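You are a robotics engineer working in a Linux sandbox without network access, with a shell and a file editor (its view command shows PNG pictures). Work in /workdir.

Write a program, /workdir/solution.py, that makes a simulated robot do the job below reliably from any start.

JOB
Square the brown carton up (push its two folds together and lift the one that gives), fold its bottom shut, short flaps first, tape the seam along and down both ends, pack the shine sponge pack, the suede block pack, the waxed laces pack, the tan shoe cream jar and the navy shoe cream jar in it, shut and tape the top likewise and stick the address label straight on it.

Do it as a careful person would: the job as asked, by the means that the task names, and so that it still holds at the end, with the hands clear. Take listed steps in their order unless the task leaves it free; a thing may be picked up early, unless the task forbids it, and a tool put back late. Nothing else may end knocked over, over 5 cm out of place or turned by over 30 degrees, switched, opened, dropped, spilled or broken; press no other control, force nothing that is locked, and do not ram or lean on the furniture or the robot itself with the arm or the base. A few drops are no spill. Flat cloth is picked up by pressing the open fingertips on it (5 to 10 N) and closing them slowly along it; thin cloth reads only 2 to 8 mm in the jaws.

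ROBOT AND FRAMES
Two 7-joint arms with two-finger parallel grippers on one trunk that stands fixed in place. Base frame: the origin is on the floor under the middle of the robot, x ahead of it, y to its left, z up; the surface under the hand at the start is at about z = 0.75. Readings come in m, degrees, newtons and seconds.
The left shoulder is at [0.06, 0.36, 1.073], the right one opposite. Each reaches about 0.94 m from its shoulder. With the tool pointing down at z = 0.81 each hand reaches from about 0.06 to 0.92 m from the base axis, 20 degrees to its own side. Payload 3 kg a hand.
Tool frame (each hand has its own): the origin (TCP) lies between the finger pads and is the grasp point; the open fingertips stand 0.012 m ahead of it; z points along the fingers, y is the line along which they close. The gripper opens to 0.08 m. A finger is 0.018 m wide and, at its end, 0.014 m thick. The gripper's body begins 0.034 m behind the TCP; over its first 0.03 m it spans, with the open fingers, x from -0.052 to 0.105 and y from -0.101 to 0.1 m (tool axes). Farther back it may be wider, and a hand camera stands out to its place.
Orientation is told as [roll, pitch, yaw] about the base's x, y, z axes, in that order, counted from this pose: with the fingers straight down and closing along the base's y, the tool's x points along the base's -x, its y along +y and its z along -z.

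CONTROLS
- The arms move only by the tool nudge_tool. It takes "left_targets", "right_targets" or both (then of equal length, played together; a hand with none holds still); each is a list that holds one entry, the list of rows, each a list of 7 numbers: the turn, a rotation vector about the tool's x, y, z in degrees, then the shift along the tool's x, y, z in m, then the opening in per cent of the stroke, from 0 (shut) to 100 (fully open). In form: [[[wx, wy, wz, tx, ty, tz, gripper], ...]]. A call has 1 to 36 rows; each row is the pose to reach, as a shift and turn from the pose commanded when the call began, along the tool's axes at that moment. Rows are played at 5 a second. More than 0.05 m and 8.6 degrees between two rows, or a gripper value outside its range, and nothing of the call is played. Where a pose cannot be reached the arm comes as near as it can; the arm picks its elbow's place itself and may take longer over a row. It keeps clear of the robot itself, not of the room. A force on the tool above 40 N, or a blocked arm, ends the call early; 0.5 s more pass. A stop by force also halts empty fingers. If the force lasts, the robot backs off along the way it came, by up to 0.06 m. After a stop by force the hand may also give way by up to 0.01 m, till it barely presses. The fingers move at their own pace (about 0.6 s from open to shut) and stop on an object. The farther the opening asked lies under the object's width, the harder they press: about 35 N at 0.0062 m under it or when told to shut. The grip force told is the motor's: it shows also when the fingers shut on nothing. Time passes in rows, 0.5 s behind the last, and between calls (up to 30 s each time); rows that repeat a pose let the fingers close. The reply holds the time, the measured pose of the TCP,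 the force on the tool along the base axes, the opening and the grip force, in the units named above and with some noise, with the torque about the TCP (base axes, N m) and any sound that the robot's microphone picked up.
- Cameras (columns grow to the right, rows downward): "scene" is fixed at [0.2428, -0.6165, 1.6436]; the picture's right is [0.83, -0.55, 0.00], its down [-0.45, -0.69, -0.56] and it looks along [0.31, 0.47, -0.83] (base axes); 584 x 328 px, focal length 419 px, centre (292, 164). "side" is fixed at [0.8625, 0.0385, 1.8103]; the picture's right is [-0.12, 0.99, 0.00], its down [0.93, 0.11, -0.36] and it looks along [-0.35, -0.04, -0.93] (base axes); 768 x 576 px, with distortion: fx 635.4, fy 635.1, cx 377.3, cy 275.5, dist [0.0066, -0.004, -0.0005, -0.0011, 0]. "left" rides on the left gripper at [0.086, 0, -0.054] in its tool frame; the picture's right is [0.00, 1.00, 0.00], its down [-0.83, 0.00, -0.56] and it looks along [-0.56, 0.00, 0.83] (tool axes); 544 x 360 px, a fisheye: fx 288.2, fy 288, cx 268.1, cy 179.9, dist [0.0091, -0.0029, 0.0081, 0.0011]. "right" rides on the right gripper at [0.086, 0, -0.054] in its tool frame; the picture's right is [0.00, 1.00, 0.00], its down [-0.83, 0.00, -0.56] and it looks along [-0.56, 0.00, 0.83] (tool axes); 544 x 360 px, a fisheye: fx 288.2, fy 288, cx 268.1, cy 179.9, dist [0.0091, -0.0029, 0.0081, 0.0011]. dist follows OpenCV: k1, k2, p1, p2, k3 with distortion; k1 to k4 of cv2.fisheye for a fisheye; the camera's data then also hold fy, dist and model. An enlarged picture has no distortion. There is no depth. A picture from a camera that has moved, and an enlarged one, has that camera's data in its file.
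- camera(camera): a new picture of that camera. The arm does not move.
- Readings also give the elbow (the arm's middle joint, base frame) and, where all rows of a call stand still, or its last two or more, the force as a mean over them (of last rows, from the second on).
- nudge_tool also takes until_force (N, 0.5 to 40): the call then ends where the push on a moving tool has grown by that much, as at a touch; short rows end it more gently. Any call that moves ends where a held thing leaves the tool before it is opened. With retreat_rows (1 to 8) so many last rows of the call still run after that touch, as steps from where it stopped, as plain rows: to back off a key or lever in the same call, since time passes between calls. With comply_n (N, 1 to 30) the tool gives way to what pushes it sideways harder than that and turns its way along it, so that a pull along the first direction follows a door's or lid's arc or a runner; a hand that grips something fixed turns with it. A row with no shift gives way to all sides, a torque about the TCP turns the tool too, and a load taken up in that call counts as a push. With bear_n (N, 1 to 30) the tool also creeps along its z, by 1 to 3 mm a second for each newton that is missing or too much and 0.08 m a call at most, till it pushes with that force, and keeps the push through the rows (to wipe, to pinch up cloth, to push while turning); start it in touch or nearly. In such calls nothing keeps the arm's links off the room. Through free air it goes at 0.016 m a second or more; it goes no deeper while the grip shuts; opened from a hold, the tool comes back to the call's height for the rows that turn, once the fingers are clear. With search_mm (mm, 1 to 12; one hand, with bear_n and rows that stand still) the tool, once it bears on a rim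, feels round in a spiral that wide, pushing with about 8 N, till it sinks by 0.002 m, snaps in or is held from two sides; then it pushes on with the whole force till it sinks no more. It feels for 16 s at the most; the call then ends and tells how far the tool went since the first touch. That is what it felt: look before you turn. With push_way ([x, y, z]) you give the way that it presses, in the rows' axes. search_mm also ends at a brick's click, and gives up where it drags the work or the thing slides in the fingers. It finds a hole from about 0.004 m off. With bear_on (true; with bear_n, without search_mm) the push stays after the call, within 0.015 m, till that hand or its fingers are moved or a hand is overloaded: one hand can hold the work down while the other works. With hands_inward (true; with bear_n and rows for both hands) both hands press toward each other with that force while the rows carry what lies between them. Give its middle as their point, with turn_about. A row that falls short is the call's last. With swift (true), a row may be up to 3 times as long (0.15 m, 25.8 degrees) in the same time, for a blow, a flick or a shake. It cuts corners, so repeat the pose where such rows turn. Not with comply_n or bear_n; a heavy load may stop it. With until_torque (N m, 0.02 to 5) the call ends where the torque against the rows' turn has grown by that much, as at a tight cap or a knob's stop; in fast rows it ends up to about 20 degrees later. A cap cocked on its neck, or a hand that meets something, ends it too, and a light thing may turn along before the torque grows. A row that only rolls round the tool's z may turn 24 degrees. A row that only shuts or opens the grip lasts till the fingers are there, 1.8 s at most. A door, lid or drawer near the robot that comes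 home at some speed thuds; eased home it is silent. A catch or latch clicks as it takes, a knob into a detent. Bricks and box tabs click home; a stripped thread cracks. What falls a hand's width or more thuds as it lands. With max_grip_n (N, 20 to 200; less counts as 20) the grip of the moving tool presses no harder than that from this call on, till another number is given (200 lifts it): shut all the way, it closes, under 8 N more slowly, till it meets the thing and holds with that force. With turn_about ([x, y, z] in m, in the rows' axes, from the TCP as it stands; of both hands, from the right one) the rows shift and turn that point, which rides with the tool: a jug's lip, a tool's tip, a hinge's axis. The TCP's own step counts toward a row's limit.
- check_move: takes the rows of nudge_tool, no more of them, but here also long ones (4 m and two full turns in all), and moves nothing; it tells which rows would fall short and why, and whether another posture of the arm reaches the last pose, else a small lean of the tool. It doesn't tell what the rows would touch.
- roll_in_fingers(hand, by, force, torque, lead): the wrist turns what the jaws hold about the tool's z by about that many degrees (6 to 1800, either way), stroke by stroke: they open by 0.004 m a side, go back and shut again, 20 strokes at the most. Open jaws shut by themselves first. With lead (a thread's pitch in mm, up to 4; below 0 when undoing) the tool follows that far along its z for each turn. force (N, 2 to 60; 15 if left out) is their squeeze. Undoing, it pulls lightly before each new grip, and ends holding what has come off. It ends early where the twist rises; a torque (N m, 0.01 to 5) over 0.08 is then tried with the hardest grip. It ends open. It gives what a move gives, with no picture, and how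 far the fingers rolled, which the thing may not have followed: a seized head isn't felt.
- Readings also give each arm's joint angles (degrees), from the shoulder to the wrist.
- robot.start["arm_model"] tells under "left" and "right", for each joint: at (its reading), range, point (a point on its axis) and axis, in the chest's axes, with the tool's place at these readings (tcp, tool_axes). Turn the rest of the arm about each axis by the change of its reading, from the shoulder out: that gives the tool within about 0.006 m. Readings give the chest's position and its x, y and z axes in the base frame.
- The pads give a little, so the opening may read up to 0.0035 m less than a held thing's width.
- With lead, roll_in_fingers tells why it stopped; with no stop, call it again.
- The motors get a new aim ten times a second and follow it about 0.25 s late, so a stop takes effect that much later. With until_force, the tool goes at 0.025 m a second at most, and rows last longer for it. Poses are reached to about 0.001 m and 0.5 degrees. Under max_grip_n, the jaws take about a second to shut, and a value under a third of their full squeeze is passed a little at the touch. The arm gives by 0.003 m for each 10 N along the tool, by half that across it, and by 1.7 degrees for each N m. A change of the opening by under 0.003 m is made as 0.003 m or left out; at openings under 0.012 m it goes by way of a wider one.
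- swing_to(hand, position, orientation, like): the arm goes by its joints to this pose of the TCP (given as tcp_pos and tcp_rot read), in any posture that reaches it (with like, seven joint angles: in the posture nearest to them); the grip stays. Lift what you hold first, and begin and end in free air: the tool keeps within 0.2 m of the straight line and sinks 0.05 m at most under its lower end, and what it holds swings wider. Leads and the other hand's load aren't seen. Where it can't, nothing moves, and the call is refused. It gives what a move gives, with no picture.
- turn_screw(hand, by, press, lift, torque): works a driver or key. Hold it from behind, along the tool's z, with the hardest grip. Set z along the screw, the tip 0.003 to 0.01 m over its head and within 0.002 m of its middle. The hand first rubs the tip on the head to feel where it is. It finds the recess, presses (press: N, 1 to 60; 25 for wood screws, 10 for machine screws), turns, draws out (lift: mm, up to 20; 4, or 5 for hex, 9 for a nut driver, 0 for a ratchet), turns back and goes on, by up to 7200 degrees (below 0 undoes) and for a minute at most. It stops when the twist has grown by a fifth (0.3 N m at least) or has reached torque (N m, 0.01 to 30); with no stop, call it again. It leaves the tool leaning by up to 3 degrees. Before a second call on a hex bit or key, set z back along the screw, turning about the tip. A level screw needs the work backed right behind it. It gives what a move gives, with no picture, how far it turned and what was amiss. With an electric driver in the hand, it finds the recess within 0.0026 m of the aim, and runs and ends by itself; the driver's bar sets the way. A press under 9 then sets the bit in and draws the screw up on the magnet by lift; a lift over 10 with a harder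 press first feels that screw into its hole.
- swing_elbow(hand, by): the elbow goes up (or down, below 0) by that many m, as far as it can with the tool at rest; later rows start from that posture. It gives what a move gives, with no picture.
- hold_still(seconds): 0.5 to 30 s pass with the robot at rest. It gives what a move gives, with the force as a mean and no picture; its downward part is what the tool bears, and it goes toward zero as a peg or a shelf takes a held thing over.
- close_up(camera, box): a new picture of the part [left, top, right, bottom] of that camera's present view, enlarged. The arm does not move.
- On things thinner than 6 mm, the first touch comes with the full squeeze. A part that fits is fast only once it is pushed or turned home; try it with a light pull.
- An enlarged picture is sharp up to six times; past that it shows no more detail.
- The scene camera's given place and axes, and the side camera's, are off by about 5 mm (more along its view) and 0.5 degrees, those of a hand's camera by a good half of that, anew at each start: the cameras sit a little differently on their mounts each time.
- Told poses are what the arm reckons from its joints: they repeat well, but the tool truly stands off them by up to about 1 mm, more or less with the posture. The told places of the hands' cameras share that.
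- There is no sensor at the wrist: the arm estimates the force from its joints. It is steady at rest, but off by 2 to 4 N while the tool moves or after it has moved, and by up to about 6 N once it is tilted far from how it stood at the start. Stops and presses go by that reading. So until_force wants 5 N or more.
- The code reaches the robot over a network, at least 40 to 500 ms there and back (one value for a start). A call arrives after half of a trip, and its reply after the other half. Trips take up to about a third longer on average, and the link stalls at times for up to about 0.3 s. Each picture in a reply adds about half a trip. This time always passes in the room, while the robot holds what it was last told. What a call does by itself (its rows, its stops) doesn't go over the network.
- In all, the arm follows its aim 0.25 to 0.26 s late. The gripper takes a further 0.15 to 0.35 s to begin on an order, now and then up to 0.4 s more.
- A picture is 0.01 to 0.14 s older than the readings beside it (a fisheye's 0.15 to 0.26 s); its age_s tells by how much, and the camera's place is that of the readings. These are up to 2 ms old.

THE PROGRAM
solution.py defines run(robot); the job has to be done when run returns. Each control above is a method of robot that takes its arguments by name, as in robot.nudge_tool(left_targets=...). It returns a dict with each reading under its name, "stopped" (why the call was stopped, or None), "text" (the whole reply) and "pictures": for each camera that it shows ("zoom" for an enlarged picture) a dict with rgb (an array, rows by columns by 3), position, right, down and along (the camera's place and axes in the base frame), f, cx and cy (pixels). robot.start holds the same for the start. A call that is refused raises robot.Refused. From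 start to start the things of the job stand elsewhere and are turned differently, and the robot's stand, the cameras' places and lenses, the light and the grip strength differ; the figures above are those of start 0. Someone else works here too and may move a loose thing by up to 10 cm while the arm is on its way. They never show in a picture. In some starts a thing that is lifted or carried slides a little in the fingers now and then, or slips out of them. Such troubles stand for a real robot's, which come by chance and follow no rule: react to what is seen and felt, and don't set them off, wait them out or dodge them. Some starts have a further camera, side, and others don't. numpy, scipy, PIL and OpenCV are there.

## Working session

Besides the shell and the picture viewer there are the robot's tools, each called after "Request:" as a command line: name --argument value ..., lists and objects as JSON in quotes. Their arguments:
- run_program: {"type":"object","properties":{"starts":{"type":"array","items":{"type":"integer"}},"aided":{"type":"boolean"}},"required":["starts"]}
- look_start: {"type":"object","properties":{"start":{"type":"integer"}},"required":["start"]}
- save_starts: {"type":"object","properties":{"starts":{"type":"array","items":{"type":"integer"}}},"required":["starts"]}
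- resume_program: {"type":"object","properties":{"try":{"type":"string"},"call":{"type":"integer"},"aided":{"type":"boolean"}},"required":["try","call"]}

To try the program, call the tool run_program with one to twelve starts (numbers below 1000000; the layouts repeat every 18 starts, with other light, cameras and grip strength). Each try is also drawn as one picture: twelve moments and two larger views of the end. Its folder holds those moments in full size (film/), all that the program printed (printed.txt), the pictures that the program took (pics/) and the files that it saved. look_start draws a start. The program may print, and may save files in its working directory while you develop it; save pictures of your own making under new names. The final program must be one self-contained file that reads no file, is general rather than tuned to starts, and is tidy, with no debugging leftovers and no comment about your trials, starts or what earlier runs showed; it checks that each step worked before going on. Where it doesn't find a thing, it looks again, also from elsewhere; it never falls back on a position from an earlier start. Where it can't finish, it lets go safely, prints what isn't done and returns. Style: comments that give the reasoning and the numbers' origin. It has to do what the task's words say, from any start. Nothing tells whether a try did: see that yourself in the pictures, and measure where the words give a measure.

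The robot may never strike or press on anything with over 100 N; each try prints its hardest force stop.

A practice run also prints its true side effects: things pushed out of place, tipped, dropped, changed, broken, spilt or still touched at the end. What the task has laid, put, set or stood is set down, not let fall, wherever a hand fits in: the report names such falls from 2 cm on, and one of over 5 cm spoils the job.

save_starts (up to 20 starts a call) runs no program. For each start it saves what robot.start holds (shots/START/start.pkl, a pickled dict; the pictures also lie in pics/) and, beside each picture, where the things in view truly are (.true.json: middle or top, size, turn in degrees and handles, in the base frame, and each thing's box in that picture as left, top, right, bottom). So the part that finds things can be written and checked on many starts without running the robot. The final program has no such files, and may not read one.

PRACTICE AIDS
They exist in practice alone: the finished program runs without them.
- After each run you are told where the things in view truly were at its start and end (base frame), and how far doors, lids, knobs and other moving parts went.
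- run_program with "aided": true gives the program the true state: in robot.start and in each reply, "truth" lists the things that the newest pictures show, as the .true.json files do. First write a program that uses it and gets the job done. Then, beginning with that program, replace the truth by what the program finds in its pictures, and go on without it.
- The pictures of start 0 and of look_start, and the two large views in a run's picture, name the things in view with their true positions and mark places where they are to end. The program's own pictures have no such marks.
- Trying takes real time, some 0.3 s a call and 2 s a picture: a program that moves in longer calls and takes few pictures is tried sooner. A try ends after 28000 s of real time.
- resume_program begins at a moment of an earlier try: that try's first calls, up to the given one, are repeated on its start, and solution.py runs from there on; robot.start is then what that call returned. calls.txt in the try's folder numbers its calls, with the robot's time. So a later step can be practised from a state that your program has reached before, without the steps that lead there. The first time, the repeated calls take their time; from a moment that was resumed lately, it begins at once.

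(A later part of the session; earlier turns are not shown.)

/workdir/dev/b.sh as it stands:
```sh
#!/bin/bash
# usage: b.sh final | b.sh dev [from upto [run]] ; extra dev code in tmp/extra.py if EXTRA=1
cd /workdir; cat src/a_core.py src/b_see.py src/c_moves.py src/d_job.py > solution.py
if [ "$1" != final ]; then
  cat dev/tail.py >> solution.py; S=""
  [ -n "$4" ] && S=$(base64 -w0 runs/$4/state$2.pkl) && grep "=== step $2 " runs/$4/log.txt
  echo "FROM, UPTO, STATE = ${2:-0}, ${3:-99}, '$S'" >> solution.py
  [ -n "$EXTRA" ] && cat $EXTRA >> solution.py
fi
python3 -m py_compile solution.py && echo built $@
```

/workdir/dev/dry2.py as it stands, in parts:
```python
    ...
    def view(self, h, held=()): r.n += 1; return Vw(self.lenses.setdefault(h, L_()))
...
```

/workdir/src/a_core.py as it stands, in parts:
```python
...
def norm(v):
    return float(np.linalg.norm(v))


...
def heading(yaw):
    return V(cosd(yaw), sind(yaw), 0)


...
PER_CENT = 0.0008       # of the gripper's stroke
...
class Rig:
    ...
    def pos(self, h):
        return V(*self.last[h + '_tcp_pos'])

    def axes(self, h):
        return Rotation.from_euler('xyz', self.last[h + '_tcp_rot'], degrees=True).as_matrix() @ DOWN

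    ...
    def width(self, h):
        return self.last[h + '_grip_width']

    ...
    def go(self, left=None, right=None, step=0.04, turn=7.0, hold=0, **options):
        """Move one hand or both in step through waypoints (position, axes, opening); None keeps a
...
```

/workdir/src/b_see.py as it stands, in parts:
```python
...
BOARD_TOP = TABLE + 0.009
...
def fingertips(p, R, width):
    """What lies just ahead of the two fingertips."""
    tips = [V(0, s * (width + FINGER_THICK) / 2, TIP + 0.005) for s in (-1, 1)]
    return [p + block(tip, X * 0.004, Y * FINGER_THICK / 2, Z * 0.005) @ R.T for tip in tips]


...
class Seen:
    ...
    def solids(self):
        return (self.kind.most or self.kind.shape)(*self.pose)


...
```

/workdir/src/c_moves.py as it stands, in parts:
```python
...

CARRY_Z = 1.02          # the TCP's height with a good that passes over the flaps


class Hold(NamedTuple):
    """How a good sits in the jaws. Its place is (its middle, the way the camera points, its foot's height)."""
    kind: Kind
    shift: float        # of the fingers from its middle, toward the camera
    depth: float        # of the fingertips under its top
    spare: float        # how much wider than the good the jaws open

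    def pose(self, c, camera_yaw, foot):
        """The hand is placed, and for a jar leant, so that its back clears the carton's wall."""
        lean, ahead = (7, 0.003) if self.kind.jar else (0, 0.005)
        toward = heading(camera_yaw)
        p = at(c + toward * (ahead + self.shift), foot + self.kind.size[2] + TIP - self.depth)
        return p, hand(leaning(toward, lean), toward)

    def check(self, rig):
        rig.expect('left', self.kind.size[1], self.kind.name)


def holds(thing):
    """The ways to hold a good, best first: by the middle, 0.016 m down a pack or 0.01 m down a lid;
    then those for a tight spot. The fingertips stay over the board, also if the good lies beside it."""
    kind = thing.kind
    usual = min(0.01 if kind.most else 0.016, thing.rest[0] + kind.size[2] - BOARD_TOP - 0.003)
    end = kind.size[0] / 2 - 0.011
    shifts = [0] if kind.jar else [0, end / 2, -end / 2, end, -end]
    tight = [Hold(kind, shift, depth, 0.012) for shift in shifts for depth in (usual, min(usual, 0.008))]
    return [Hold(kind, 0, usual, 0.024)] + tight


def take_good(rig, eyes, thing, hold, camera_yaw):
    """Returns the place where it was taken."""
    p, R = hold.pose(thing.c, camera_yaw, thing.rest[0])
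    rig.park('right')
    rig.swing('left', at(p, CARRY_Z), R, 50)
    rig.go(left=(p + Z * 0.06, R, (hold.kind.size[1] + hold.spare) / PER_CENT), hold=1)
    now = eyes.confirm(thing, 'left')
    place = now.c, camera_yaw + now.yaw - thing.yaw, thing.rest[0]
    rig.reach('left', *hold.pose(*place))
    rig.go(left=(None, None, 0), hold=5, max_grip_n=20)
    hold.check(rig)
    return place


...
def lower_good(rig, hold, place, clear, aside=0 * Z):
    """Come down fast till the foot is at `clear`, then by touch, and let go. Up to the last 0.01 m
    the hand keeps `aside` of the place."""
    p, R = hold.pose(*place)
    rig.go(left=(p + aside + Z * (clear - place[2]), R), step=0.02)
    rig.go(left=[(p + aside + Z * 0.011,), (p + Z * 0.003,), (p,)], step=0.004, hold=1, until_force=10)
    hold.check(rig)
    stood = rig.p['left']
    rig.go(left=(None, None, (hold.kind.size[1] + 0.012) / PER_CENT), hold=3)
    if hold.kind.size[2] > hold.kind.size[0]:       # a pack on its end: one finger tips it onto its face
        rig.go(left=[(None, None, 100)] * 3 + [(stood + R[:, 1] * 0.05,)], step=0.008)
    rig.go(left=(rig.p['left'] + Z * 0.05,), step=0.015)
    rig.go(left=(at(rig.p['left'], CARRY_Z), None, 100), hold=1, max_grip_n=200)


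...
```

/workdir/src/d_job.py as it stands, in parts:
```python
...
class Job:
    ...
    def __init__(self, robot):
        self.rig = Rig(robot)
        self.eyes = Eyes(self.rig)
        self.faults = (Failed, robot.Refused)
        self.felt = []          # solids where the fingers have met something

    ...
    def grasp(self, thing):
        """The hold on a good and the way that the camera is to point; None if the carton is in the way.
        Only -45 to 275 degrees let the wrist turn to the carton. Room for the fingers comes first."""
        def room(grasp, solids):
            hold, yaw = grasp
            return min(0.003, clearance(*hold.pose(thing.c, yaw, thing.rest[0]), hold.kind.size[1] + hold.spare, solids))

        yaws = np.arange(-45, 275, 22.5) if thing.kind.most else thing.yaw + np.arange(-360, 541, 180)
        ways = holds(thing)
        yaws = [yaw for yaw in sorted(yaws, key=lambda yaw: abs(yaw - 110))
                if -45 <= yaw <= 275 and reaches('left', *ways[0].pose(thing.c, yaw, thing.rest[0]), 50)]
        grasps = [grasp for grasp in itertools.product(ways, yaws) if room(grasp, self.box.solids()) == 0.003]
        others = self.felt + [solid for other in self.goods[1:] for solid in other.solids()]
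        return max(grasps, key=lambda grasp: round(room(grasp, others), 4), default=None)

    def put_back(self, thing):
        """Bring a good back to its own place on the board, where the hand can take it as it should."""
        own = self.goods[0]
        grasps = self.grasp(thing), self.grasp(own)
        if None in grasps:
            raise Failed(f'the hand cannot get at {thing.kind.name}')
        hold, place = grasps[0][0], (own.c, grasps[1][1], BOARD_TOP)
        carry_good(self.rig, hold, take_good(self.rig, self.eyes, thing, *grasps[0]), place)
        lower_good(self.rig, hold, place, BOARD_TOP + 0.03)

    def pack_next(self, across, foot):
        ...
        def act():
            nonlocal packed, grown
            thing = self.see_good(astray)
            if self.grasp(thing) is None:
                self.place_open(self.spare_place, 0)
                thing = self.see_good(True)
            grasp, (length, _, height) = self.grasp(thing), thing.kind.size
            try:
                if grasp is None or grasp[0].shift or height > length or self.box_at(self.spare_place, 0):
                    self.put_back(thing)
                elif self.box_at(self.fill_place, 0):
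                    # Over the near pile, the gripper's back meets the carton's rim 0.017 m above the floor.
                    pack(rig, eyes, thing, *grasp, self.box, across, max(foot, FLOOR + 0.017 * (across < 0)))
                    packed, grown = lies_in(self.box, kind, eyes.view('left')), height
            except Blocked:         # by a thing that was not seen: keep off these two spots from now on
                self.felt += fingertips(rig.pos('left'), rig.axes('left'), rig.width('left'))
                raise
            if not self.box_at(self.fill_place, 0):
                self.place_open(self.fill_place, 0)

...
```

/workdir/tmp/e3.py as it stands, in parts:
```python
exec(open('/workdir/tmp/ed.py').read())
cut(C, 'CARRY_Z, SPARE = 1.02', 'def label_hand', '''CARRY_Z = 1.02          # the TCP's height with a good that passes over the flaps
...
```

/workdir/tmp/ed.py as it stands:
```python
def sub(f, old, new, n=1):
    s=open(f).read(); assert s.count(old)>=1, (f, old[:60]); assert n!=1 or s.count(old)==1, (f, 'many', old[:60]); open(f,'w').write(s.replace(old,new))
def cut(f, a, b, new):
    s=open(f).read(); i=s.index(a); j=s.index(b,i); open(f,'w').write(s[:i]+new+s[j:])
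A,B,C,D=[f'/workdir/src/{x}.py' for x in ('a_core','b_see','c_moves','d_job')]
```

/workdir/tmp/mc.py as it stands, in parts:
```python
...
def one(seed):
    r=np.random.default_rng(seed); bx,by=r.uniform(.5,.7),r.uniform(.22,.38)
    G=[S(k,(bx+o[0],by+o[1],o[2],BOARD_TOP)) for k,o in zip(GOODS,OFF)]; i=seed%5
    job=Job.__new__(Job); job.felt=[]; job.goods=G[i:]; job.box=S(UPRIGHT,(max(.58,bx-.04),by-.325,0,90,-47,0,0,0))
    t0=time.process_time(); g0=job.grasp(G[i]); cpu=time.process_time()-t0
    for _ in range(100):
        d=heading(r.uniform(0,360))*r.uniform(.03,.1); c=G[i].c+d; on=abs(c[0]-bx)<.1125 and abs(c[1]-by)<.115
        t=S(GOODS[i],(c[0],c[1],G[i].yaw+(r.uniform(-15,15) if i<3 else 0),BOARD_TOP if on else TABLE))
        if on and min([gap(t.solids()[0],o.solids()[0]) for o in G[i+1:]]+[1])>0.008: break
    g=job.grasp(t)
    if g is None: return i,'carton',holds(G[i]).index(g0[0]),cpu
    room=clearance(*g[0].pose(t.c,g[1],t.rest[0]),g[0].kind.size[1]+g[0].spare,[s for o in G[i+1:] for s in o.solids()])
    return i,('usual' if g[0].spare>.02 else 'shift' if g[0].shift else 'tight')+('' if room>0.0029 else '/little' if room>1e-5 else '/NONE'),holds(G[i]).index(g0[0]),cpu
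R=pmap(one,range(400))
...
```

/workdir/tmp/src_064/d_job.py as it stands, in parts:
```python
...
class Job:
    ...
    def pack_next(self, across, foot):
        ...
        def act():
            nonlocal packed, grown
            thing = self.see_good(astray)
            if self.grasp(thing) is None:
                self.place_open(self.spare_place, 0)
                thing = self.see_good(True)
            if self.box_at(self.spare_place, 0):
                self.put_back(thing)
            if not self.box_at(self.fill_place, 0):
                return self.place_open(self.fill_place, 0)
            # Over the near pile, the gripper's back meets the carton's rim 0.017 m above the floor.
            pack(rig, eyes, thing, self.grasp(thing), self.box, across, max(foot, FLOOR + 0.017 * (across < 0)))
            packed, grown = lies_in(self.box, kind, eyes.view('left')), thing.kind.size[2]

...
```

```bash
cd /workdir; cat > tmp/e4.py <<'E'
exec(open('/workdir/tmp/ed.py').read())
sub(C, """CARRY_Z = 1.02          # the TCP's height with a good that passes over the flaps
""", """CARRY_Z = 1.02          # the TCP's height with a good that passes over the flaps
SPARE = 0.014           # how much wider than a good the jaws open; it is seen to within 0.003 m
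""")
sub(C, "    spare: float        # how much wider than the good the jaws open\n", "")
sub(C, """    tight = [Hold(kind, shift, depth, 0.012) for shift in shifts for depth in (usual, min(usual, 0.008))]
    return [Hold(kind, 0, usual, 0.024)] + tight
""", """    return [Hold(kind, shift, depth) for shift in shifts for depth in (usual, min(usual, 0.008))]
""")
sub(C, "(hold.kind.size[1] + hold.spare)", "(hold.kind.size[1] + SPARE)")
sub(C, "(hold.kind.size[1] + 0.012) / PER_CENT), hold=3)", "(hold.kind.size[1] + SPARE) / PER_CENT), hold=3)")
sub(C, """    if hold.kind.size[2] > hold.kind.size[0]:       # a pack on its end: one finger tips it onto its face
        rig.go(left=[(None, None, 100)] * 3 + [(stood + R[:, 1] * 0.05,)], step=0.008)
""", """    if hold.on_end():           # one finger tips it onto its face
        rig.go(left=[(None, None, 100)] * 3 + [(rig.p['left'] + R[:, 1] * 0.06,)], step=0.008)
""")
sub(C, "    stood = rig.p['left']\n", "")
sub(C, """    def check(self, rig):""", """    def on_end(self):
        return self.kind.size[2] > self.kind.size[0]

    def check(self, rig):""")
sub(D, "hold.kind.size[1] + hold.spare", "hold.kind.size[1] + SPARE")
sub(D, """        hold, place = grasps[0][0], (own.c, grasps[1][1], BOARD_TOP)
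""", """        hold, yaw = grasps[0][0], grasps[1][1]
        place = own.c, yaw, BOARD_TOP
        if hold.on_end():       # so that it tips over into that place
            place = own.c + heading(yaw) * hold.kind.size[2] / 2, yaw - 90, BOARD_TOP
""")
sub(D, """            grasp, (length, _, height) = self.grasp(thing), thing.kind.size
""", """            grasp = self.grasp(thing)
""")
sub(D, "grasp[0].shift or height > length or", "grasp[0].shift or grasp[0].on_end() or")
sub(D, "eyes.view('left')), height", "eyes.view('left')), thing.kind.size[2]")
E
python3 tmp/e4.py; sed -i "s/g\[0\].kind.size\[1\]+g\[0\].spare/g[0].kind.size[1]+SPARE/; s/'usual' if g\[0\].spare>.02 else/'usual' if g[0]==holds(t)[0] else/" tmp/mc.py; python3 tmp/mc.py; cat dev/dry2.py
```

```text
the shine sponge pack {'usual': 67, 'tight': 13} nominal {0} cpu 0.07
the suede block pack {'usual': 80} nominal {0} cpu 0.11
the waxed laces pack {'usual': 40, 'carton': 25, 'shift': 15} nominal {0} cpu 0.11
the tan shoe cream jar {'usual': 80} nominal {0} cpu 0.20
the navy shoe cream jar {'usual': 80} nominal {0} cpu 0.15
"""Dry run of the final program with the perception stubbed."""
import sys, os, math, numpy as np; sys.path.insert(0, '/workdir/dev')
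from dry import *
def one(s):
    ns = {}
    for f in ('a_core', 'b_see', 'c_moves', 'd_job'): exec(compile(open(f'/workdir/src/{f}.py').read(), f, 'exec'), ns)
    exec(open('/workdir/dev/t_truth.py').read(), ns)
    r = Dry(s); r.fore = 0.06; T = r.T; V, heading, Seen = ns['V'], ns['heading'], ns['Seen']; tags = []
    c, yaw = ns['true_flat'](T); handle, gyaw, _, _ = ns['true_scene'](T); L = T['address label']; O = T['order board']
    gb = V(*L['centre']) + 0.0752 * heading(gyaw) + 0.0719 * heading(gyaw + 90)
    W = {'flat': np.r_[(c + heading(yaw + 90) * 0.085)[:2], yaw, 2], 'the tape gun': np.r_[handle[:2], gyaw], 'the board with the tools': np.r_[gb[:2], gyaw, 1], 'the board with the order': np.r_[O['centre'][:2], ns['wrap'](O['yaw'] + 90, 90), 1]}
    stray = os.environ.get('STRAY'); init0 = ns['Job'].__init__; pb = ns['Job'].put_back
    def init1(self, robot): init0(self, robot); W['job'] = self
    def put_back(self, t): pb(self, t); W['back'] = 1; tags.append((r.n, 'put_back'))
    ns['Job'].__init__, ns['Job'].put_back = init1, put_back; ns['lies_in'] = lambda *a: tags[-1][1] == 'pack' and tags[-1][0] == r.n - 1
    class F:
        def __init__(s, views=(), *a): s.views = list(views)
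        def quality(s, pose): return 0.7 if isinstance(pose, np.ndarray) and s.views else 0
    class L_:
        mount = np.zeros(6)
        def match(s, *a): pass
        def calibrate(s, d): pass
    class Vw:
        origin = V(0, 0, 1); picture = None
        def __init__(s, l): s.lens = l
        def anew(s, *a): return s
    def view(self, h, held=()): r.n += 1; return Vw(self.lenses.setdefault(h, L_()))
    def fit(kind, views, guess, reach, turn=None):
        p = np.array(guess, float)
        if kind is ns['LYING'] and 'flat' in W: p = W['flat']
        elif kind is ns['LABEL_FED']: p = np.r_[L['centre'][:2], gyaw]
        elif kind.size and len(kind.size) == 3:
            t = T[kind.name[4:]]; p = np.r_[t['centre'][:2], ns['wrap'](t['yaw'], 180) * (kind.most is None), guess[3]]
            if stray and stray in kind.name and W.get('job') and 'back' not in W and hasattr(W['job'], 'fill_place') and W['job'].box.kind is ns['UPRIGHT']: p[:3] = *(W['job'].fill_place[:2] + (0.03, 0.155)), 5
        elif kind.name in W: p = W[kind.name]
        return Seen(kind, F(views), p)
    ns['Eyes'].view = view; ns['fit'] = fit; ns['Eyes'].confirm = lambda self, seen, *h, **k: seen; ns['Finder'] = lambda *a: F(); ns['tape_shows'] = lambda b, v, ends: bool(ends); ns['gun_slip'] = lambda *a: (0, float(os.environ.get('TIP', 0)))
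    held = {}
    def holds(self, h, width): held[h] = width; return True
    ns['Rig'].holds = holds; ns['Rig'].width = lambda self, h: self.last[h + '_grip_width'] or held.get(h, 0)
    def tagged(name, ignore=()):
        f = ns[name]
        def g(*a, **k):
            tags.append((r.n, 'look>' + name)); keep = set(r.ignore); r.ignore |= set(ignore)
            if name == 'pack': keep |= {a[2].kind.name.split()[1]}; r.ignore |= keep
            out = f(*a, **k); tags.append((r.n, name)); r.ignore = keep; W.pop('flat', None)
            if name == 'shift_gun':
                d = a[2].u * a[3]; W['the tape gun'] = W['the tape gun'] + d
                for n in ('gun', 'handle'): c_, h_, y_ = r.O[n]; r.O[n] = (c_ + d, h_, y_)
            return out
        ns[name] = g
    for n in 'slide_flat open_flat stand_up carry_open fold_short fold_long splay_near_flap carry_shut turn_over pack lay_label press_label'.split(): tagged(n)
    tagged('shift_gun', ('gun', 'handle')); tagged('tape', ('gun', 'handle')); tagged('take_label', ('feeder',))
    faults = []; init = Exception.__init__
    def failed(self, *a): init(self, *a); faults.append(f'{tags[-1:]} {a[0]}')
    ns['Failed'].__init__ = failed
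    ns['run'](r); tags.append((r.n, 'end'))
    return f'{s:2d} t={r.t:.0f} n={r.n} y={W["job"].work_place[1]:.3f} {r.report(tags)} {faults[:3] or ""}'
if __name__ == '__main__':
    from multiprocessing import Pool
    layouts = range(18) if sys.argv[1] == 'all' else [int(v) for v in sys.argv[1].split(',')]
    with Pool(2) as pool:
        for line in pool.imap(one, layouts): print(line, flush=True)
```

```bash
cd /workdir; cat > tmp/e5.py <<'E'
exec(open('/workdir/tmp/ed.py').read())
sub(D, "self.felt = []          # solids where the fingers have met something", "self.felt = []          # (a good's place, the spot) where a fingertip has met something")
sub(D, """        others = self.felt + [solid for other in self.goods[1:] for solid in other.solids()]
""", """        others = [solid for other in self.goods[1:] for solid in other.solids()]
        others += [spot for c, spot in self.felt if norm(c - thing.c) < 0.006]
""")
sub(D, """            except Blocked:         # by a thing that was not seen: keep off these two spots from now on
                self.felt += fingertips(rig.pos('left'), rig.axes('left'), rig.width('left'))
""", """            except Blocked:         # by a thing that was not seen, so the next grasp has to be another
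                self.felt += [(thing.c, spot) for spot in fingertips(rig.pos('left'), rig.axes('left'), rig.width('left'))]
""")
E
python3 tmp/e5.py; python3 dev/dry2.py 4,11,13,16 | cut -c1-420; STRAY=suede python3 dev/dry2.py 2,9 | cut -c1-420; dev/b.sh dev
```

```text
 4 t=921 n=394 y=-0.045 look>slide_flat: r swing sinks -0.140; look>slide_flat: l swing sinks -0.133; open_flat: r hits gun -0.000; tape: r limit j2 0.500; turn_over: r hits gun 0.003; carry_open: l limit j7 2 
11 t=918 n=393 y=0.018 look>slide_flat: r swing sinks -0.098; look>slide_flat: l swing sinks -0.117; tape: r limit j2 2 
13 t=920 n=394 y=-0.045 look>slide_flat: r swing sinks -0.134; look>slide_flat: l swing sinks -0.154; open_flat: r hits gun 0.002; tape: r limit j2 0.578; carry_open: l limit j7 2 
16 t=914 n=392 y=-0.045 look>slide_flat: r swing sinks -0.149; look>slide_flat: l swing sinks -0.148; tape: r limit j2 0.500; tape: r limit j5 2 
 2 t=1013 n=442 y=0.018 look>slide_flat: r swing sinks -0.125; look>slide_flat: l swing sinks -0.124; tape: r limit j2 1; put_back: l hits suede -0.006 
 9 t=1013 n=441 y=-0.032 look>slide_flat: r swing sinks -0.106; look>slide_flat: l swing sinks -0.124; tape: r limit j2 2; put_back: l hits suede -0.006; carry_open: l limit j7 3 
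built dev
```

Request:
run_program --starts '[105,119,136,137,138,139,140,141,142,143,144,145]' --aided true

```text
start 105: the program ran to its end; ended at 935 s after 444 calls; force stops 0; side effects: none; picture: runs/065_start105/film.png
truly, at the start (base frame, m): shine sponge pack middle [0.664, 0.245, 0.777], turned -93.0 degrees; brown carton inside top [0.625, 0.022, 0.838], turned -102.0 degrees; suede block pack middle [0.658, 0.35, 0.772], turned 3.0 degrees; waxed laces pack middle [0.559, 0.201, 0.77], turned 0.0 degrees; tan shoe cream jar middle [0.538, 0.359, 0.779], turned -90.0 degrees; navy shoe cream jar middle [0.539, 0.279, 0.779], turned -90.0 degrees; address label middle [0.585, -0.507, 0.834], turned -92.0 degrees; brown carton back bottom flap middle [0.541, -0.134, 0.762], turned to 0.0 degrees (shut 90.0, open 0.0); order board middle [0.606, 0.284, 0.754], turned -90.0 degrees; brown carton right bottom flap middle [0.538, -0.169, 0.755], turned to -0.0 degrees (shut 90.0, open 0.0); brown carton back wall middle [0.633, -0.154, 0.762], turned to 178.0 degrees (shut 90.0, open 0.0); brown carton right wall middle [0.625, -0.188, 0.755], turned to 2.0 degrees (shut 90.0, open 0.0); brown carton left bottom flap middle [0.588, 0.066, 0.759], turned to 0.0 degrees (shut 90.0, open 0.0); brown carton front bottom flap middle [0.577, 0.032, 0.752], turned to 0.0 degrees (shut 90.0, open 0.0); brown carton back top flap middle [0.725, -0.173, 0.762], turned to 0.0 degrees (shut 90.0, open 0.0); red tape gun middle [0.663, -0.352, 0.788], turned -2.0 degrees
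truly, at the end (base frame, m): brown carton middle [0.635, 0.026, 0.802], turned -40.0 degrees; shine sponge pack middle [0.6, -0.018, 0.771], turned 50.0 degrees; brown carton inside top [0.58, -0.041, 0.758], turned -40.0 degrees; suede block pack middle [0.601, -0.017, 0.802], turned 51.0 degrees; waxed laces pack middle [0.601, -0.017, 0.826], turned -130.0 degrees; tan shoe cream jar middle [0.55, -0.079, 0.773], turned -155.0 degrees; navy shoe cream jar middle [0.549, -0.079, 0.813], turned -152.0 degrees; address label middle [0.562, -0.077, 0.855], turned -130.0 degrees; label feeder middle [0.611, -0.508, 0.796], turned -92.0 degrees; red tape gun middle [0.664, -0.327, 0.788], turned -2.0 degrees; tape gun board middle [0.662, -0.437, 0.754], turned -92.0 degrees; order board middle [0.606, 0.284, 0.754], turned -90.0 degrees; brown carton right top flap middle [0.64, -0.092, 0.849], turned to 90.1 degrees (shut 90.0, open 0.0); white-bristled dauber middle [0.813, 0.44, 0.764], turned 5.0 degrees; brown carton back top flap middle [0.553, -0.075, 0.853], turned to 90.2 degrees (shut 90.0, open 0.0); black polish dauber middle [0.812, 0.38, 0.764], turned 10.0 degrees
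truly, parts that move: brown carton back bottom flap turns from 90 (shut) to 0 (open) degrees: 0 at the start, -3.3 to 90.3 on the way, 90 at the end; brown carton right bottom flap turns from 90 (shut) to 0 (open) degrees: -0 at the start, -0.1 to 147.6 on the way, 89.7 at the end; brown carton back wall turns from 90 (shut) to 0 (open) degrees: 178 at the start, 45 to 178 on the way, 90.5 at the end; brown carton right wall turns from 90 (shut) to 0 (open) degrees: 2 at the start, 2 to 135 on the way, 89.5 at the end; brown carton left bottom flap turns from 90 (shut) to 0 (open) degrees: 0 at the start, -0.3 to 149.7 on the way, 89.7 at the end; brown carton front bottom flap turns from 90 (shut) to 0 (open) degrees: 0 at the start, 0 to 90.3 on the way, 90 at the end; brown carton back top flap turns from 90 (shut) to 0 (open) degrees: 0 at the start, -84.3 to 90.3 on the way, 90.2 at the end; brown carton left wall turns from 90 (shut) to 0 (open) degrees: 2 at the start, 2 to 135 on the way, 89.5 at the end

start 119: the program ran to its end; ended at 1064 s after 511 calls; force stops 0; side effects: none; picture: runs/065_start119/film.png
truly, at the start (base frame, m): brown carton middle [0.683, 0.116, 0.752], turned -84.0 degrees; shine sponge pack middle [0.698, 0.342, 0.777], turned -92.0 degrees; brown carton inside top [0.639, 0.111, 0.838], turned -84.0 degrees; suede block pack middle [0.69, 0.447, 0.772], turned 4.0 degrees; waxed laces pack middle [0.594, 0.296, 0.77], turned 1.0 degrees; tan shoe cream jar middle [0.57, 0.454, 0.779], turned -89.0 degrees; navy shoe cream jar middle [0.572, 0.374, 0.779], turned -89.0 degrees; address label middle [0.671, -0.406, 0.834], turned -91.0 degrees; brown carton back bottom flap middle [0.607,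 -0.063, 0.762], turned to 0.0 degrees (shut 90.0, open 0.0); brown carton front bottom flap middle [0.59, 0.106, 0.752], turned to 0.0 degrees (shut 90.0, open 0.0); brown carton back wall middle [0.7, -0.053, 0.762], turned to 178.0 degrees (shut 90.0, open 0.0); brown carton left bottom flap middle [0.59, 0.142, 0.759], turned to 0.0 degrees (shut 90.0, open 0.0); order board middle [0.639, 0.381, 0.754], turned -89.0 degrees; brown carton left wall middle [0.679, 0.151, 0.759], turned to 2.0 degrees (shut 90.0, open 0.0); brown carton back top flap middle [0.794, -0.044, 0.762], turned to 0.0 degrees (shut 90.0, open 0.0); red tape gun middle [0.748, -0.251, 0.788], turned -1.0 degrees
truly, at the end (base frame, m): brown carton middle [0.655, 0.087, 0.802], turned -41.0 degrees; shine sponge pack middle [0.62, 0.044, 0.771], turned 50.0 degrees; brown carton inside top [0.598, 0.021, 0.758], turned -41.0 degrees; suede block pack middle [0.62, 0.045, 0.802], turned -131.0 degrees; waxed laces pack middle [0.62, 0.046, 0.826], turned -131.0 degrees; tan shoe cream jar middle [0.568, -0.016, 0.773], turned -152.0 degrees; navy shoe cream jar middle [0.568, -0.015, 0.813], turned -151.0 degrees; address label middle [0.581, -0.016, 0.855], turned -131.0 degrees; label feeder middle [0.697, -0.406, 0.796], turned -92.0 degrees; order board middle [0.639, 0.381, 0.754], turned -89.0 degrees; tape gun board middle [0.748, -0.336, 0.754], turned -91.0 degrees; beige rag middle [0.692, -0.619, 0.767], its own corners [[0.703, -0.625, 0.753], [0.775, -0.666, 0.753], [0.624, -0.722, 0.757], [0.62, -0.579, 0.753]], 38% lying open; brown carton left top flap middle [0.539, 0.072, 0.849], turned to 90.0 degrees (shut 90.0, open 0.0)
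truly, parts that move: brown carton back bottom flap turns from 90 (shut) to 0 (open) degrees: 0 at the start, -3.3 to 90.3 on the way, 90 at the end; brown carton front bottom flap turns from 90 (shut) to 0 (open) degrees: 0 at the start, 0 to 90.3 on the way, 90 at the end; brown carton back wall turns from 90 (shut) to 0 (open) degrees: 178 at the start, 45 to 178 on the way, 90.9 at the end; brown carton left bottom flap turns from 90 (shut) to 0 (open) degrees: 0 at the start, -0.2 to 150.6 on the way, 89.7 at the end; brown carton left wall turns from 90 (shut) to 0 (open) degrees: 2 at the start, 2 to 135 on the way, 89.1 at the end; brown carton back top flap turns from 90 (shut) to 0 (open) degrees: 0 at the start, -85.2 to 90.3 on the way, 90.2 at the end; brown carton left top flap turns from 90 (shut) to 0 (open) degrees: 0 at the start, -0.8 to 148.3 on the way, 90 at the end; brown carton front top flap turns from 90 (shut) to 0 (open) degrees: 0 at the start, 0 to 90.3 on the way, 90.2 at the end

start 136: the program ran to its end; ended at 1048 s after 444 calls; force stops 0; side effects: none; picture: runs/065_start136/film.png
truly, at the start (base frame, m): brown carton middle [0.578, 0.055, 0.752], turned -90.0 degrees; shine sponge pack middle [0.613, 0.28, 0.777], turned -93.0 degrees; brown carton inside top [0.533, 0.055, 0.838], turned -90.0 degrees; suede block pack middle [0.608, 0.385, 0.772], turned 3.0 degrees; waxed laces pack middle [0.508, 0.237, 0.77], turned 0.0 degrees; tan shoe cream jar middle [0.488, 0.395, 0.779], turned -90.0 degrees; navy shoe cream jar middle [0.488, 0.315, 0.779], turned -90.0 degrees; address label middle [0.54, -0.477, 0.834], turned -90.0 degrees; brown carton back bottom flap middle [0.484, -0.115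, 0.762], turned to 0.0 degrees (shut 90.0, open 0.0); brown carton back wall middle [0.578, -0.115, 0.762], turned to 178.0 degrees (shut 90.0, open 0.0); brown carton right bottom flap middle [0.488, -0.15, 0.755], turned to -0.0 degrees (shut 90.0, open 0.0); order board middle [0.555, 0.32, 0.754], turned -90.0 degrees; brown carton back top flap middle [0.672, -0.115, 0.762], turned to 0.0 degrees (shut 90.0, open 0.0); brown carton front bottom flap middle [0.484, 0.055, 0.752], turned to 0.0 degrees (shut 90.0, open 0.0); red tape gun middle [0.613, -0.32, 0.788], turned 0.0 degrees; brown carton left bottom flap middle [0.488, 0.09, 0.759], turned to 0.0 degrees (shut 90.0, open 0.0)
truly, at the end (base frame, m): brown carton middle [0.637, 0.027, 0.802], turned -39.0 degrees; shine sponge pack middle [0.602, -0.018, 0.771], turned 50.0 degrees; brown carton inside top [0.582, -0.04, 0.758], turned -39.0 degrees; suede block pack middle [0.602, -0.017, 0.802], turned 51.0 degrees; waxed laces pack middle [0.603, -0.018, 0.826], turned -129.0 degrees; tan shoe cream jar middle [0.551, -0.079, 0.773], turned -156.0 degrees; navy shoe cream jar middle [0.552, -0.079, 0.813], turned -152.0 degrees; address label middle [0.56, -0.077, 0.855], turned -130.0 degrees; label feeder middle [0.566, -0.477, 0.796], turned -90.0 degrees; red tape gun middle [0.617, -0.293, 0.788], turned 0.0 degrees; tape gun board middle [0.615, -0.405, 0.754], turned -90.0 degrees; order board middle [0.555, 0.32, 0.754], turned -90.0 degrees; black polish dauber middle [0.762, 0.43, 0.764], turned 10.0 degrees; white-bristled dauber middle [0.763, 0.49, 0.764], turned 5.0 degrees; canvas white lid middle [0.75, 0.31, 0.764], turned -105.0 degrees; canvas white tin middle [0.75, 0.31,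 0.758], turned -105.0 degrees
truly, parts that move: brown carton back bottom flap turns from 90 (shut) to 0 (open) degrees: 0 at the start, -3.3 to 90.3 on the way, 90 at the end; brown carton back wall turns from 90 (shut) to 0 (open) degrees: 178 at the start, 45 to 178 on the way, 90.5 at the end; brown carton right bottom flap turns from 90 (shut) to 0 (open) degrees: -0 at the start, -0.3 to 146.6 on the way, 89.7 at the end; brown carton back top flap turns from 90 (shut) to 0 (open) degrees: 0 at the start, -84.8 to 90.3 on the way, 90.1 at the end; brown carton front bottom flap turns from 90 (shut) to 0 (open) degrees: 0 at the start, 0 to 90.3 on the way, 90 at the end; brown carton left bottom flap turns from 90 (shut) to 0 (open) degrees: 0 at the start, -0.2 to 150.4 on the way, 89.7 at the end; brown carton left wall turns from 90 (shut) to 0 (open) degrees: 2 at the start, 2 to 135 on the way, 89.5 at the end; brown carton left top flap turns from 90 (shut) to 0 (open) degrees: 0 at the start, -0.5 to 151.4 on the way, 90.3 at the end

start 137: the program ran to its end; ended at 1225 s after 551 calls; force stops 0; side effects: none; picture: runs/065_start137/film.png
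truly, at the start (base frame, m): brown carton middle [0.683, 0.116, 0.752], turned -84.0 degrees; shine sponge pack middle [0.698, 0.342, 0.777], turned -92.0 degrees; brown carton inside top [0.639, 0.111, 0.838], turned -84.0 degrees; suede block pack middle [0.69, 0.447, 0.772], turned 4.0 degrees; waxed laces pack middle [0.594, 0.297, 0.77], turned 1.0 degrees; tan shoe cream jar middle [0.57, 0.454, 0.779], turned -89.0 degrees; navy shoe cream jar middle [0.572, 0.374, 0.779], turned -89.0 degrees; address label middle [0.671, -0.406, 0.834], turned -91.0 degrees; order board middle [0.639, 0.381, 0.754], turned -89.0 degrees; brown carton back wall middle [0.7, -0.053, 0.762], turned to 178.0 degrees (shut 90.0, open 0.0); brown carton back bottom flap middle [0.607, -0.063, 0.762], turned to 0.0 degrees (shut 90.0, open 0.0); brown carton back top flap middle [0.794, -0.044, 0.762], turned to 0.0 degrees (shut 90.0, open 0.0); brown carton front bottom flap middle [0.59, 0.106, 0.752], turned to 0.0 degrees (shut 90.0, open 0.0); brown carton left wall middle [0.679, 0.151, 0.759], turned to 2.0 degrees (shut 90.0, open 0.0); brown carton left bottom flap middle [0.59, 0.142, 0.759], turned to 0.0 degrees (shut 90.0, open 0.0); red tape gun middle [0.748, -0.251, 0.788], turned -1.0 degrees
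truly, at the end (base frame, m): brown carton middle [0.661, 0.085, 0.802], turned -40.0 degrees; shine sponge pack middle [0.626, 0.041, 0.771], turned 50.0 degrees; brown carton inside top [0.606, 0.018, 0.758], turned -40.0 degrees; suede block pack middle [0.625, 0.039, 0.802], turned 50.0 degrees; waxed laces pack middle [0.624, 0.039, 0.826], turned -130.0 degrees; tan shoe cream jar middle [0.575, -0.02, 0.773], turned -150.0 degrees; navy shoe cream jar middle [0.574, -0.02, 0.813], turned -151.0 degrees; address label middle [0.671, -0.406, 0.834], turned -91.0 degrees; label feeder middle [0.697, -0.407, 0.796], turned -91.0 degrees; order board middle [0.639, 0.381, 0.754], turned -89.0 degrees; tape gun board middle [0.748, -0.336, 0.754], turned -91.0 degrees; beige rag middle [0.692, -0.619, 0.767], its own corners [[0.703, -0.625, 0.753], [0.775, -0.666, 0.753], [0.625, -0.721, 0.757], [0.62, -0.579, 0.753]], 38% lying open; brown carton left top flap middle [0.546, 0.069, 0.849], turned to 90.0 degrees (shut 90.0, open 0.0)
truly, parts that move: brown carton back wall turns from 90 (shut) to 0 (open) degrees: 178 at the start, 45 to 178 on the way, 90.8 at the end; brown carton back bottom flap turns from 90 (shut) to 0 (open) degrees: 0 at the start, -3.2 to 90.3 on the way, 90 at the end; brown carton back top flap turns from 90 (shut) to 0 (open) degrees: 0 at the start, -84.9 to 90.3 on the way, 90.1 at the end; brown carton front bottom flap turns from 90 (shut) to 0 (open) degrees: 0 at the start, 0 to 90.3 on the way, 90 at the end; brown carton left wall turns from 90 (shut) to 0 (open) degrees: 2 at the start, 2 to 135 on the way, 89.2 at the end; brown carton left bottom flap turns from 90 (shut) to 0 (open) degrees: 0 at the start, -0.3 to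 149.9 on the way, 89.8 at the end; brown carton left top flap turns from 90 (shut) to 0 (open) degrees: 0 at the start, -0.8 to 149.6 on the way, 90 at the end; brown carton front top flap turns from 90 (shut) to 0 (open) degrees: 0 at the start, 0 to 90.3 on the way, 90.3 at the end
Stopped, as it did not take. Not done: tape its top, stick the label on.

start 138: the program ran to its end; ended at 1122 s after 444 calls; force stops 0; side effects: none; picture: runs/065_start138/film.png
truly, at the start (base frame, m): brown carton middle [0.761, 0.0, 0.752], turned -88.0 degrees; shine sponge pack middle [0.763, 0.236, 0.777], turned -93.0 degrees; brown carton inside top [0.717, -0.002, 0.838], turned -88.0 degrees; suede block pack middle [0.758, 0.341, 0.772], turned 3.0 degrees; waxed laces pack middle [0.657, 0.194, 0.77], turned 0.0 degrees; tan shoe cream jar middle [0.638, 0.352, 0.779], turned -90.0 degrees; navy shoe cream jar middle [0.638, 0.272, 0.779], turned -90.0 degrees; address label middle [0.681, -0.508, 0.834], turned -92.0 degrees; brown carton back bottom flap middle [0.675, -0.174, 0.762], turned to 0.0 degrees (shut 90.0, open 0.0); brown carton right bottom flap middle [0.68, -0.208, 0.755], turned to -0.0 degrees (shut 90.0, open 0.0); red tape gun middle [0.759, -0.352, 0.788], turned -2.0 degrees; brown carton back wall middle [0.769, -0.17, 0.762], turned to 178.0 degrees (shut 90.0, open 0.0); order board middle [0.705, 0.277, 0.754], turned -90.0 degrees; tape gun board middle [0.758, -0.438, 0.754], turned -92.0 degrees; label feeder middle [0.707, -0.508, 0.796], turned -92.0 degrees; brown carton back top flap middle [0.862, -0.166, 0.762], turned to 0.0 degrees (shut 90.0, open 0.0)
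truly, at the end (base frame, m): brown carton middle [0.706, 0.029, 0.802], turned -40.0 degrees; shine sponge pack middle [0.674, -0.016, 0.771], turned 50.0 degrees; brown carton inside top [0.651, -0.037, 0.758], turned -40.0 degrees; suede block pack middle [0.674, -0.016, 0.802], turned 50.0 degrees; waxed laces pack middle [0.674, -0.015, 0.826], turned -130.0 degrees; tan shoe cream jar middle [0.622, -0.075, 0.773], turned -153.0 degrees; navy shoe cream jar middle [0.623, -0.076, 0.813], turned -152.0 degrees; address label middle [0.635, -0.078, 0.855], turned -130.0 degrees; label feeder middle [0.707, -0.508, 0.796], turned -92.0 degrees; red tape gun middle [0.762, -0.326, 0.788], turned -2.0 degrees; tape gun board middle [0.758, -0.438, 0.754], turned -92.0 degrees; order board middle [0.705, 0.277, 0.754], turned -90.0 degrees; brown carton back top flap middle [0.626, -0.074, 0.853], turned to 90.2 degrees (shut 90.0, open 0.0)
truly, parts that move: brown carton back bottom flap turns from 90 (shut) to 0 (open) degrees: 0 at the start, -3.3 to 90.3 on the way, 90 at the end; brown carton right bottom flap turns from 90 (shut) to 0 (open) degrees: -0 at the start, -0.2 to 150.8 on the way, 89.7 at the end; brown carton back wall turns from 90 (shut) to 0 (open) degrees: 178 at the start, 45 to 178 on the way, 91.6 at the end; brown carton back top flap turns from 90 (shut) to 0 (open) degrees: 0 at the start, -84.8 to 90.4 on the way, 90.2 at the end; brown carton left bottom flap turns from 90 (shut) to 0 (open) degrees: 0 at the start, -0.4 to 149.3 on the way, 89.7 at the end; brown carton front bottom flap turns from 90 (shut) to 0 (open) degrees: 0 at the start, -1.5 to 90.3 on the way, 90 at the end; brown carton left wall turns from 90 (shut) to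 0 (open) degrees: 2 at the start, 2 to 135 on the way, 88.4 at the end; brown carton left top flap turns from 90 (shut) to 0 (open) degrees: 0 at the start, -0.3 to 146.8 on the way, 90 at the end

start 139: the program ran to its end; ended at 968 s after 444 calls; force stops 0; side effects: none; picture: runs/065_start139/film.png
truly, at the start (base frame, m): brown carton middle [0.659, 0.02, 0.752], turned -97.0 degrees; shine sponge pack middle [0.661, 0.24, 0.777], turned -94.0 degrees; brown carton inside top [0.615, 0.025, 0.838], turned -97.0 degrees; suede block pack middle [0.658, 0.345, 0.772], turned 2.0 degrees; waxed laces pack middle [0.555, 0.199, 0.77], turned -1.0 degrees; tan shoe cream jar middle [0.538, 0.358, 0.779], turned -91.0 degrees; navy shoe cream jar middle [0.537, 0.278, 0.779], turned -91.0 degrees; address label middle [0.636, -0.517, 0.834], turned -85.0 degrees; brown carton back bottom flap middle [0.545, -0.137, 0.762], turned to 0.0 degrees (shut 90.0, open 0.0); brown carton right bottom flap middle [0.544, -0.172, 0.755], turned to -0.0 degrees (shut 90.0, open 0.0); brown carton back wall middle [0.638, -0.149, 0.762], turned to 178.0 degrees (shut 90.0, open 0.0); brown carton right wall middle [0.634, -0.184, 0.755], turned to 2.0 degrees (shut 90.0, open 0.0); brown carton front bottom flap middle [0.566, 0.031, 0.752], turned to 0.0 degrees (shut 90.0, open 0.0); brown carton left bottom flap middle [0.574, 0.066, 0.759], turned to 0.0 degrees (shut 90.0, open 0.0); order board middle [0.604, 0.281, 0.754], turned -91.0 degrees; brown carton back top flap middle [0.731, -0.161, 0.762], turned to 0.0 degrees (shut 90.0, open 0.0)
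truly, at the end (base frame, m): brown carton middle [0.633, 0.027, 0.802], turned -40.0 degrees; shine sponge pack middle [0.6, -0.017, 0.771], turned 50.0 degrees; brown carton inside top [0.577, -0.04, 0.758], turned -40.0 degrees; suede block pack middle [0.6, -0.016, 0.802], turned 50.0 degrees; waxed laces pack middle [0.599, -0.017, 0.826], turned -130.0 degrees; tan shoe cream jar middle [0.549, -0.077, 0.773], turned -156.0 degrees; navy shoe cream jar middle [0.549, -0.077, 0.813], turned -156.0 degrees; address label middle [0.559, -0.078, 0.855], turned -131.0 degrees; label feeder middle [0.662, -0.515, 0.796], turned -85.0 degrees; red tape gun middle [0.696, -0.327, 0.788], turned 5.0 degrees; order board middle [0.604, 0.281, 0.754], turned -91.0 degrees; tape gun board middle [0.705, -0.439, 0.754], turned -85.0 degrees; white-bristled dauber middle [0.813, 0.44, 0.764], turned 5.0 degrees; brown carton right top flap middle [0.637, -0.091, 0.849], turned to 90.0 degrees (shut 90.0, open 0.0); black polish dauber middle [0.812, 0.38, 0.764], turned 10.0 degrees; brown carton back top flap middle [0.55, -0.074, 0.853], turned to 90.2 degrees (shut 90.0, open 0.0)
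truly, parts that move: brown carton back bottom flap turns from 90 (shut) to 0 (open) degrees: 0 at the start, -3.4 to 90.3 on the way, 90 at the end; brown carton right bottom flap turns from 90 (shut) to 0 (open) degrees: -0 at the start, -0.1 to 147.4 on the way, 89.7 at the end; brown carton back wall turns from 90 (shut) to 0 (open) degrees: 178 at the start, 45 to 178 on the way, 90.6 at the end; brown carton right wall turns from 90 (shut) to 0 (open) degrees: 2 at the start, 2 to 135 on the way, 89.4 at the end; brown carton front bottom flap turns from 90 (shut) to 0 (open) degrees: 0 at the start, 0 to 90.3 on the way, 90 at the end; brown carton left bottom flap turns from 90 (shut) to 0 (open) degrees: 0 at the start, -0.4 to 148.9 on the way, 89.7 at the end; brown carton back top flap turns from 90 (shut) to 0 (open) degrees: 0 at the start, -84.3 to 90.3 on the way, 90.2 at the end; brown carton left wall turns from 90 (shut) to 0 (open) degrees: 2 at the start, 2 to 135 on the way, 89.4 at the end

start 140: the program ran to its end; ended at 348 s after 170 calls; force stops 4, the hardest at 50 N; side effects: none; picture: runs/065_start140/film.png
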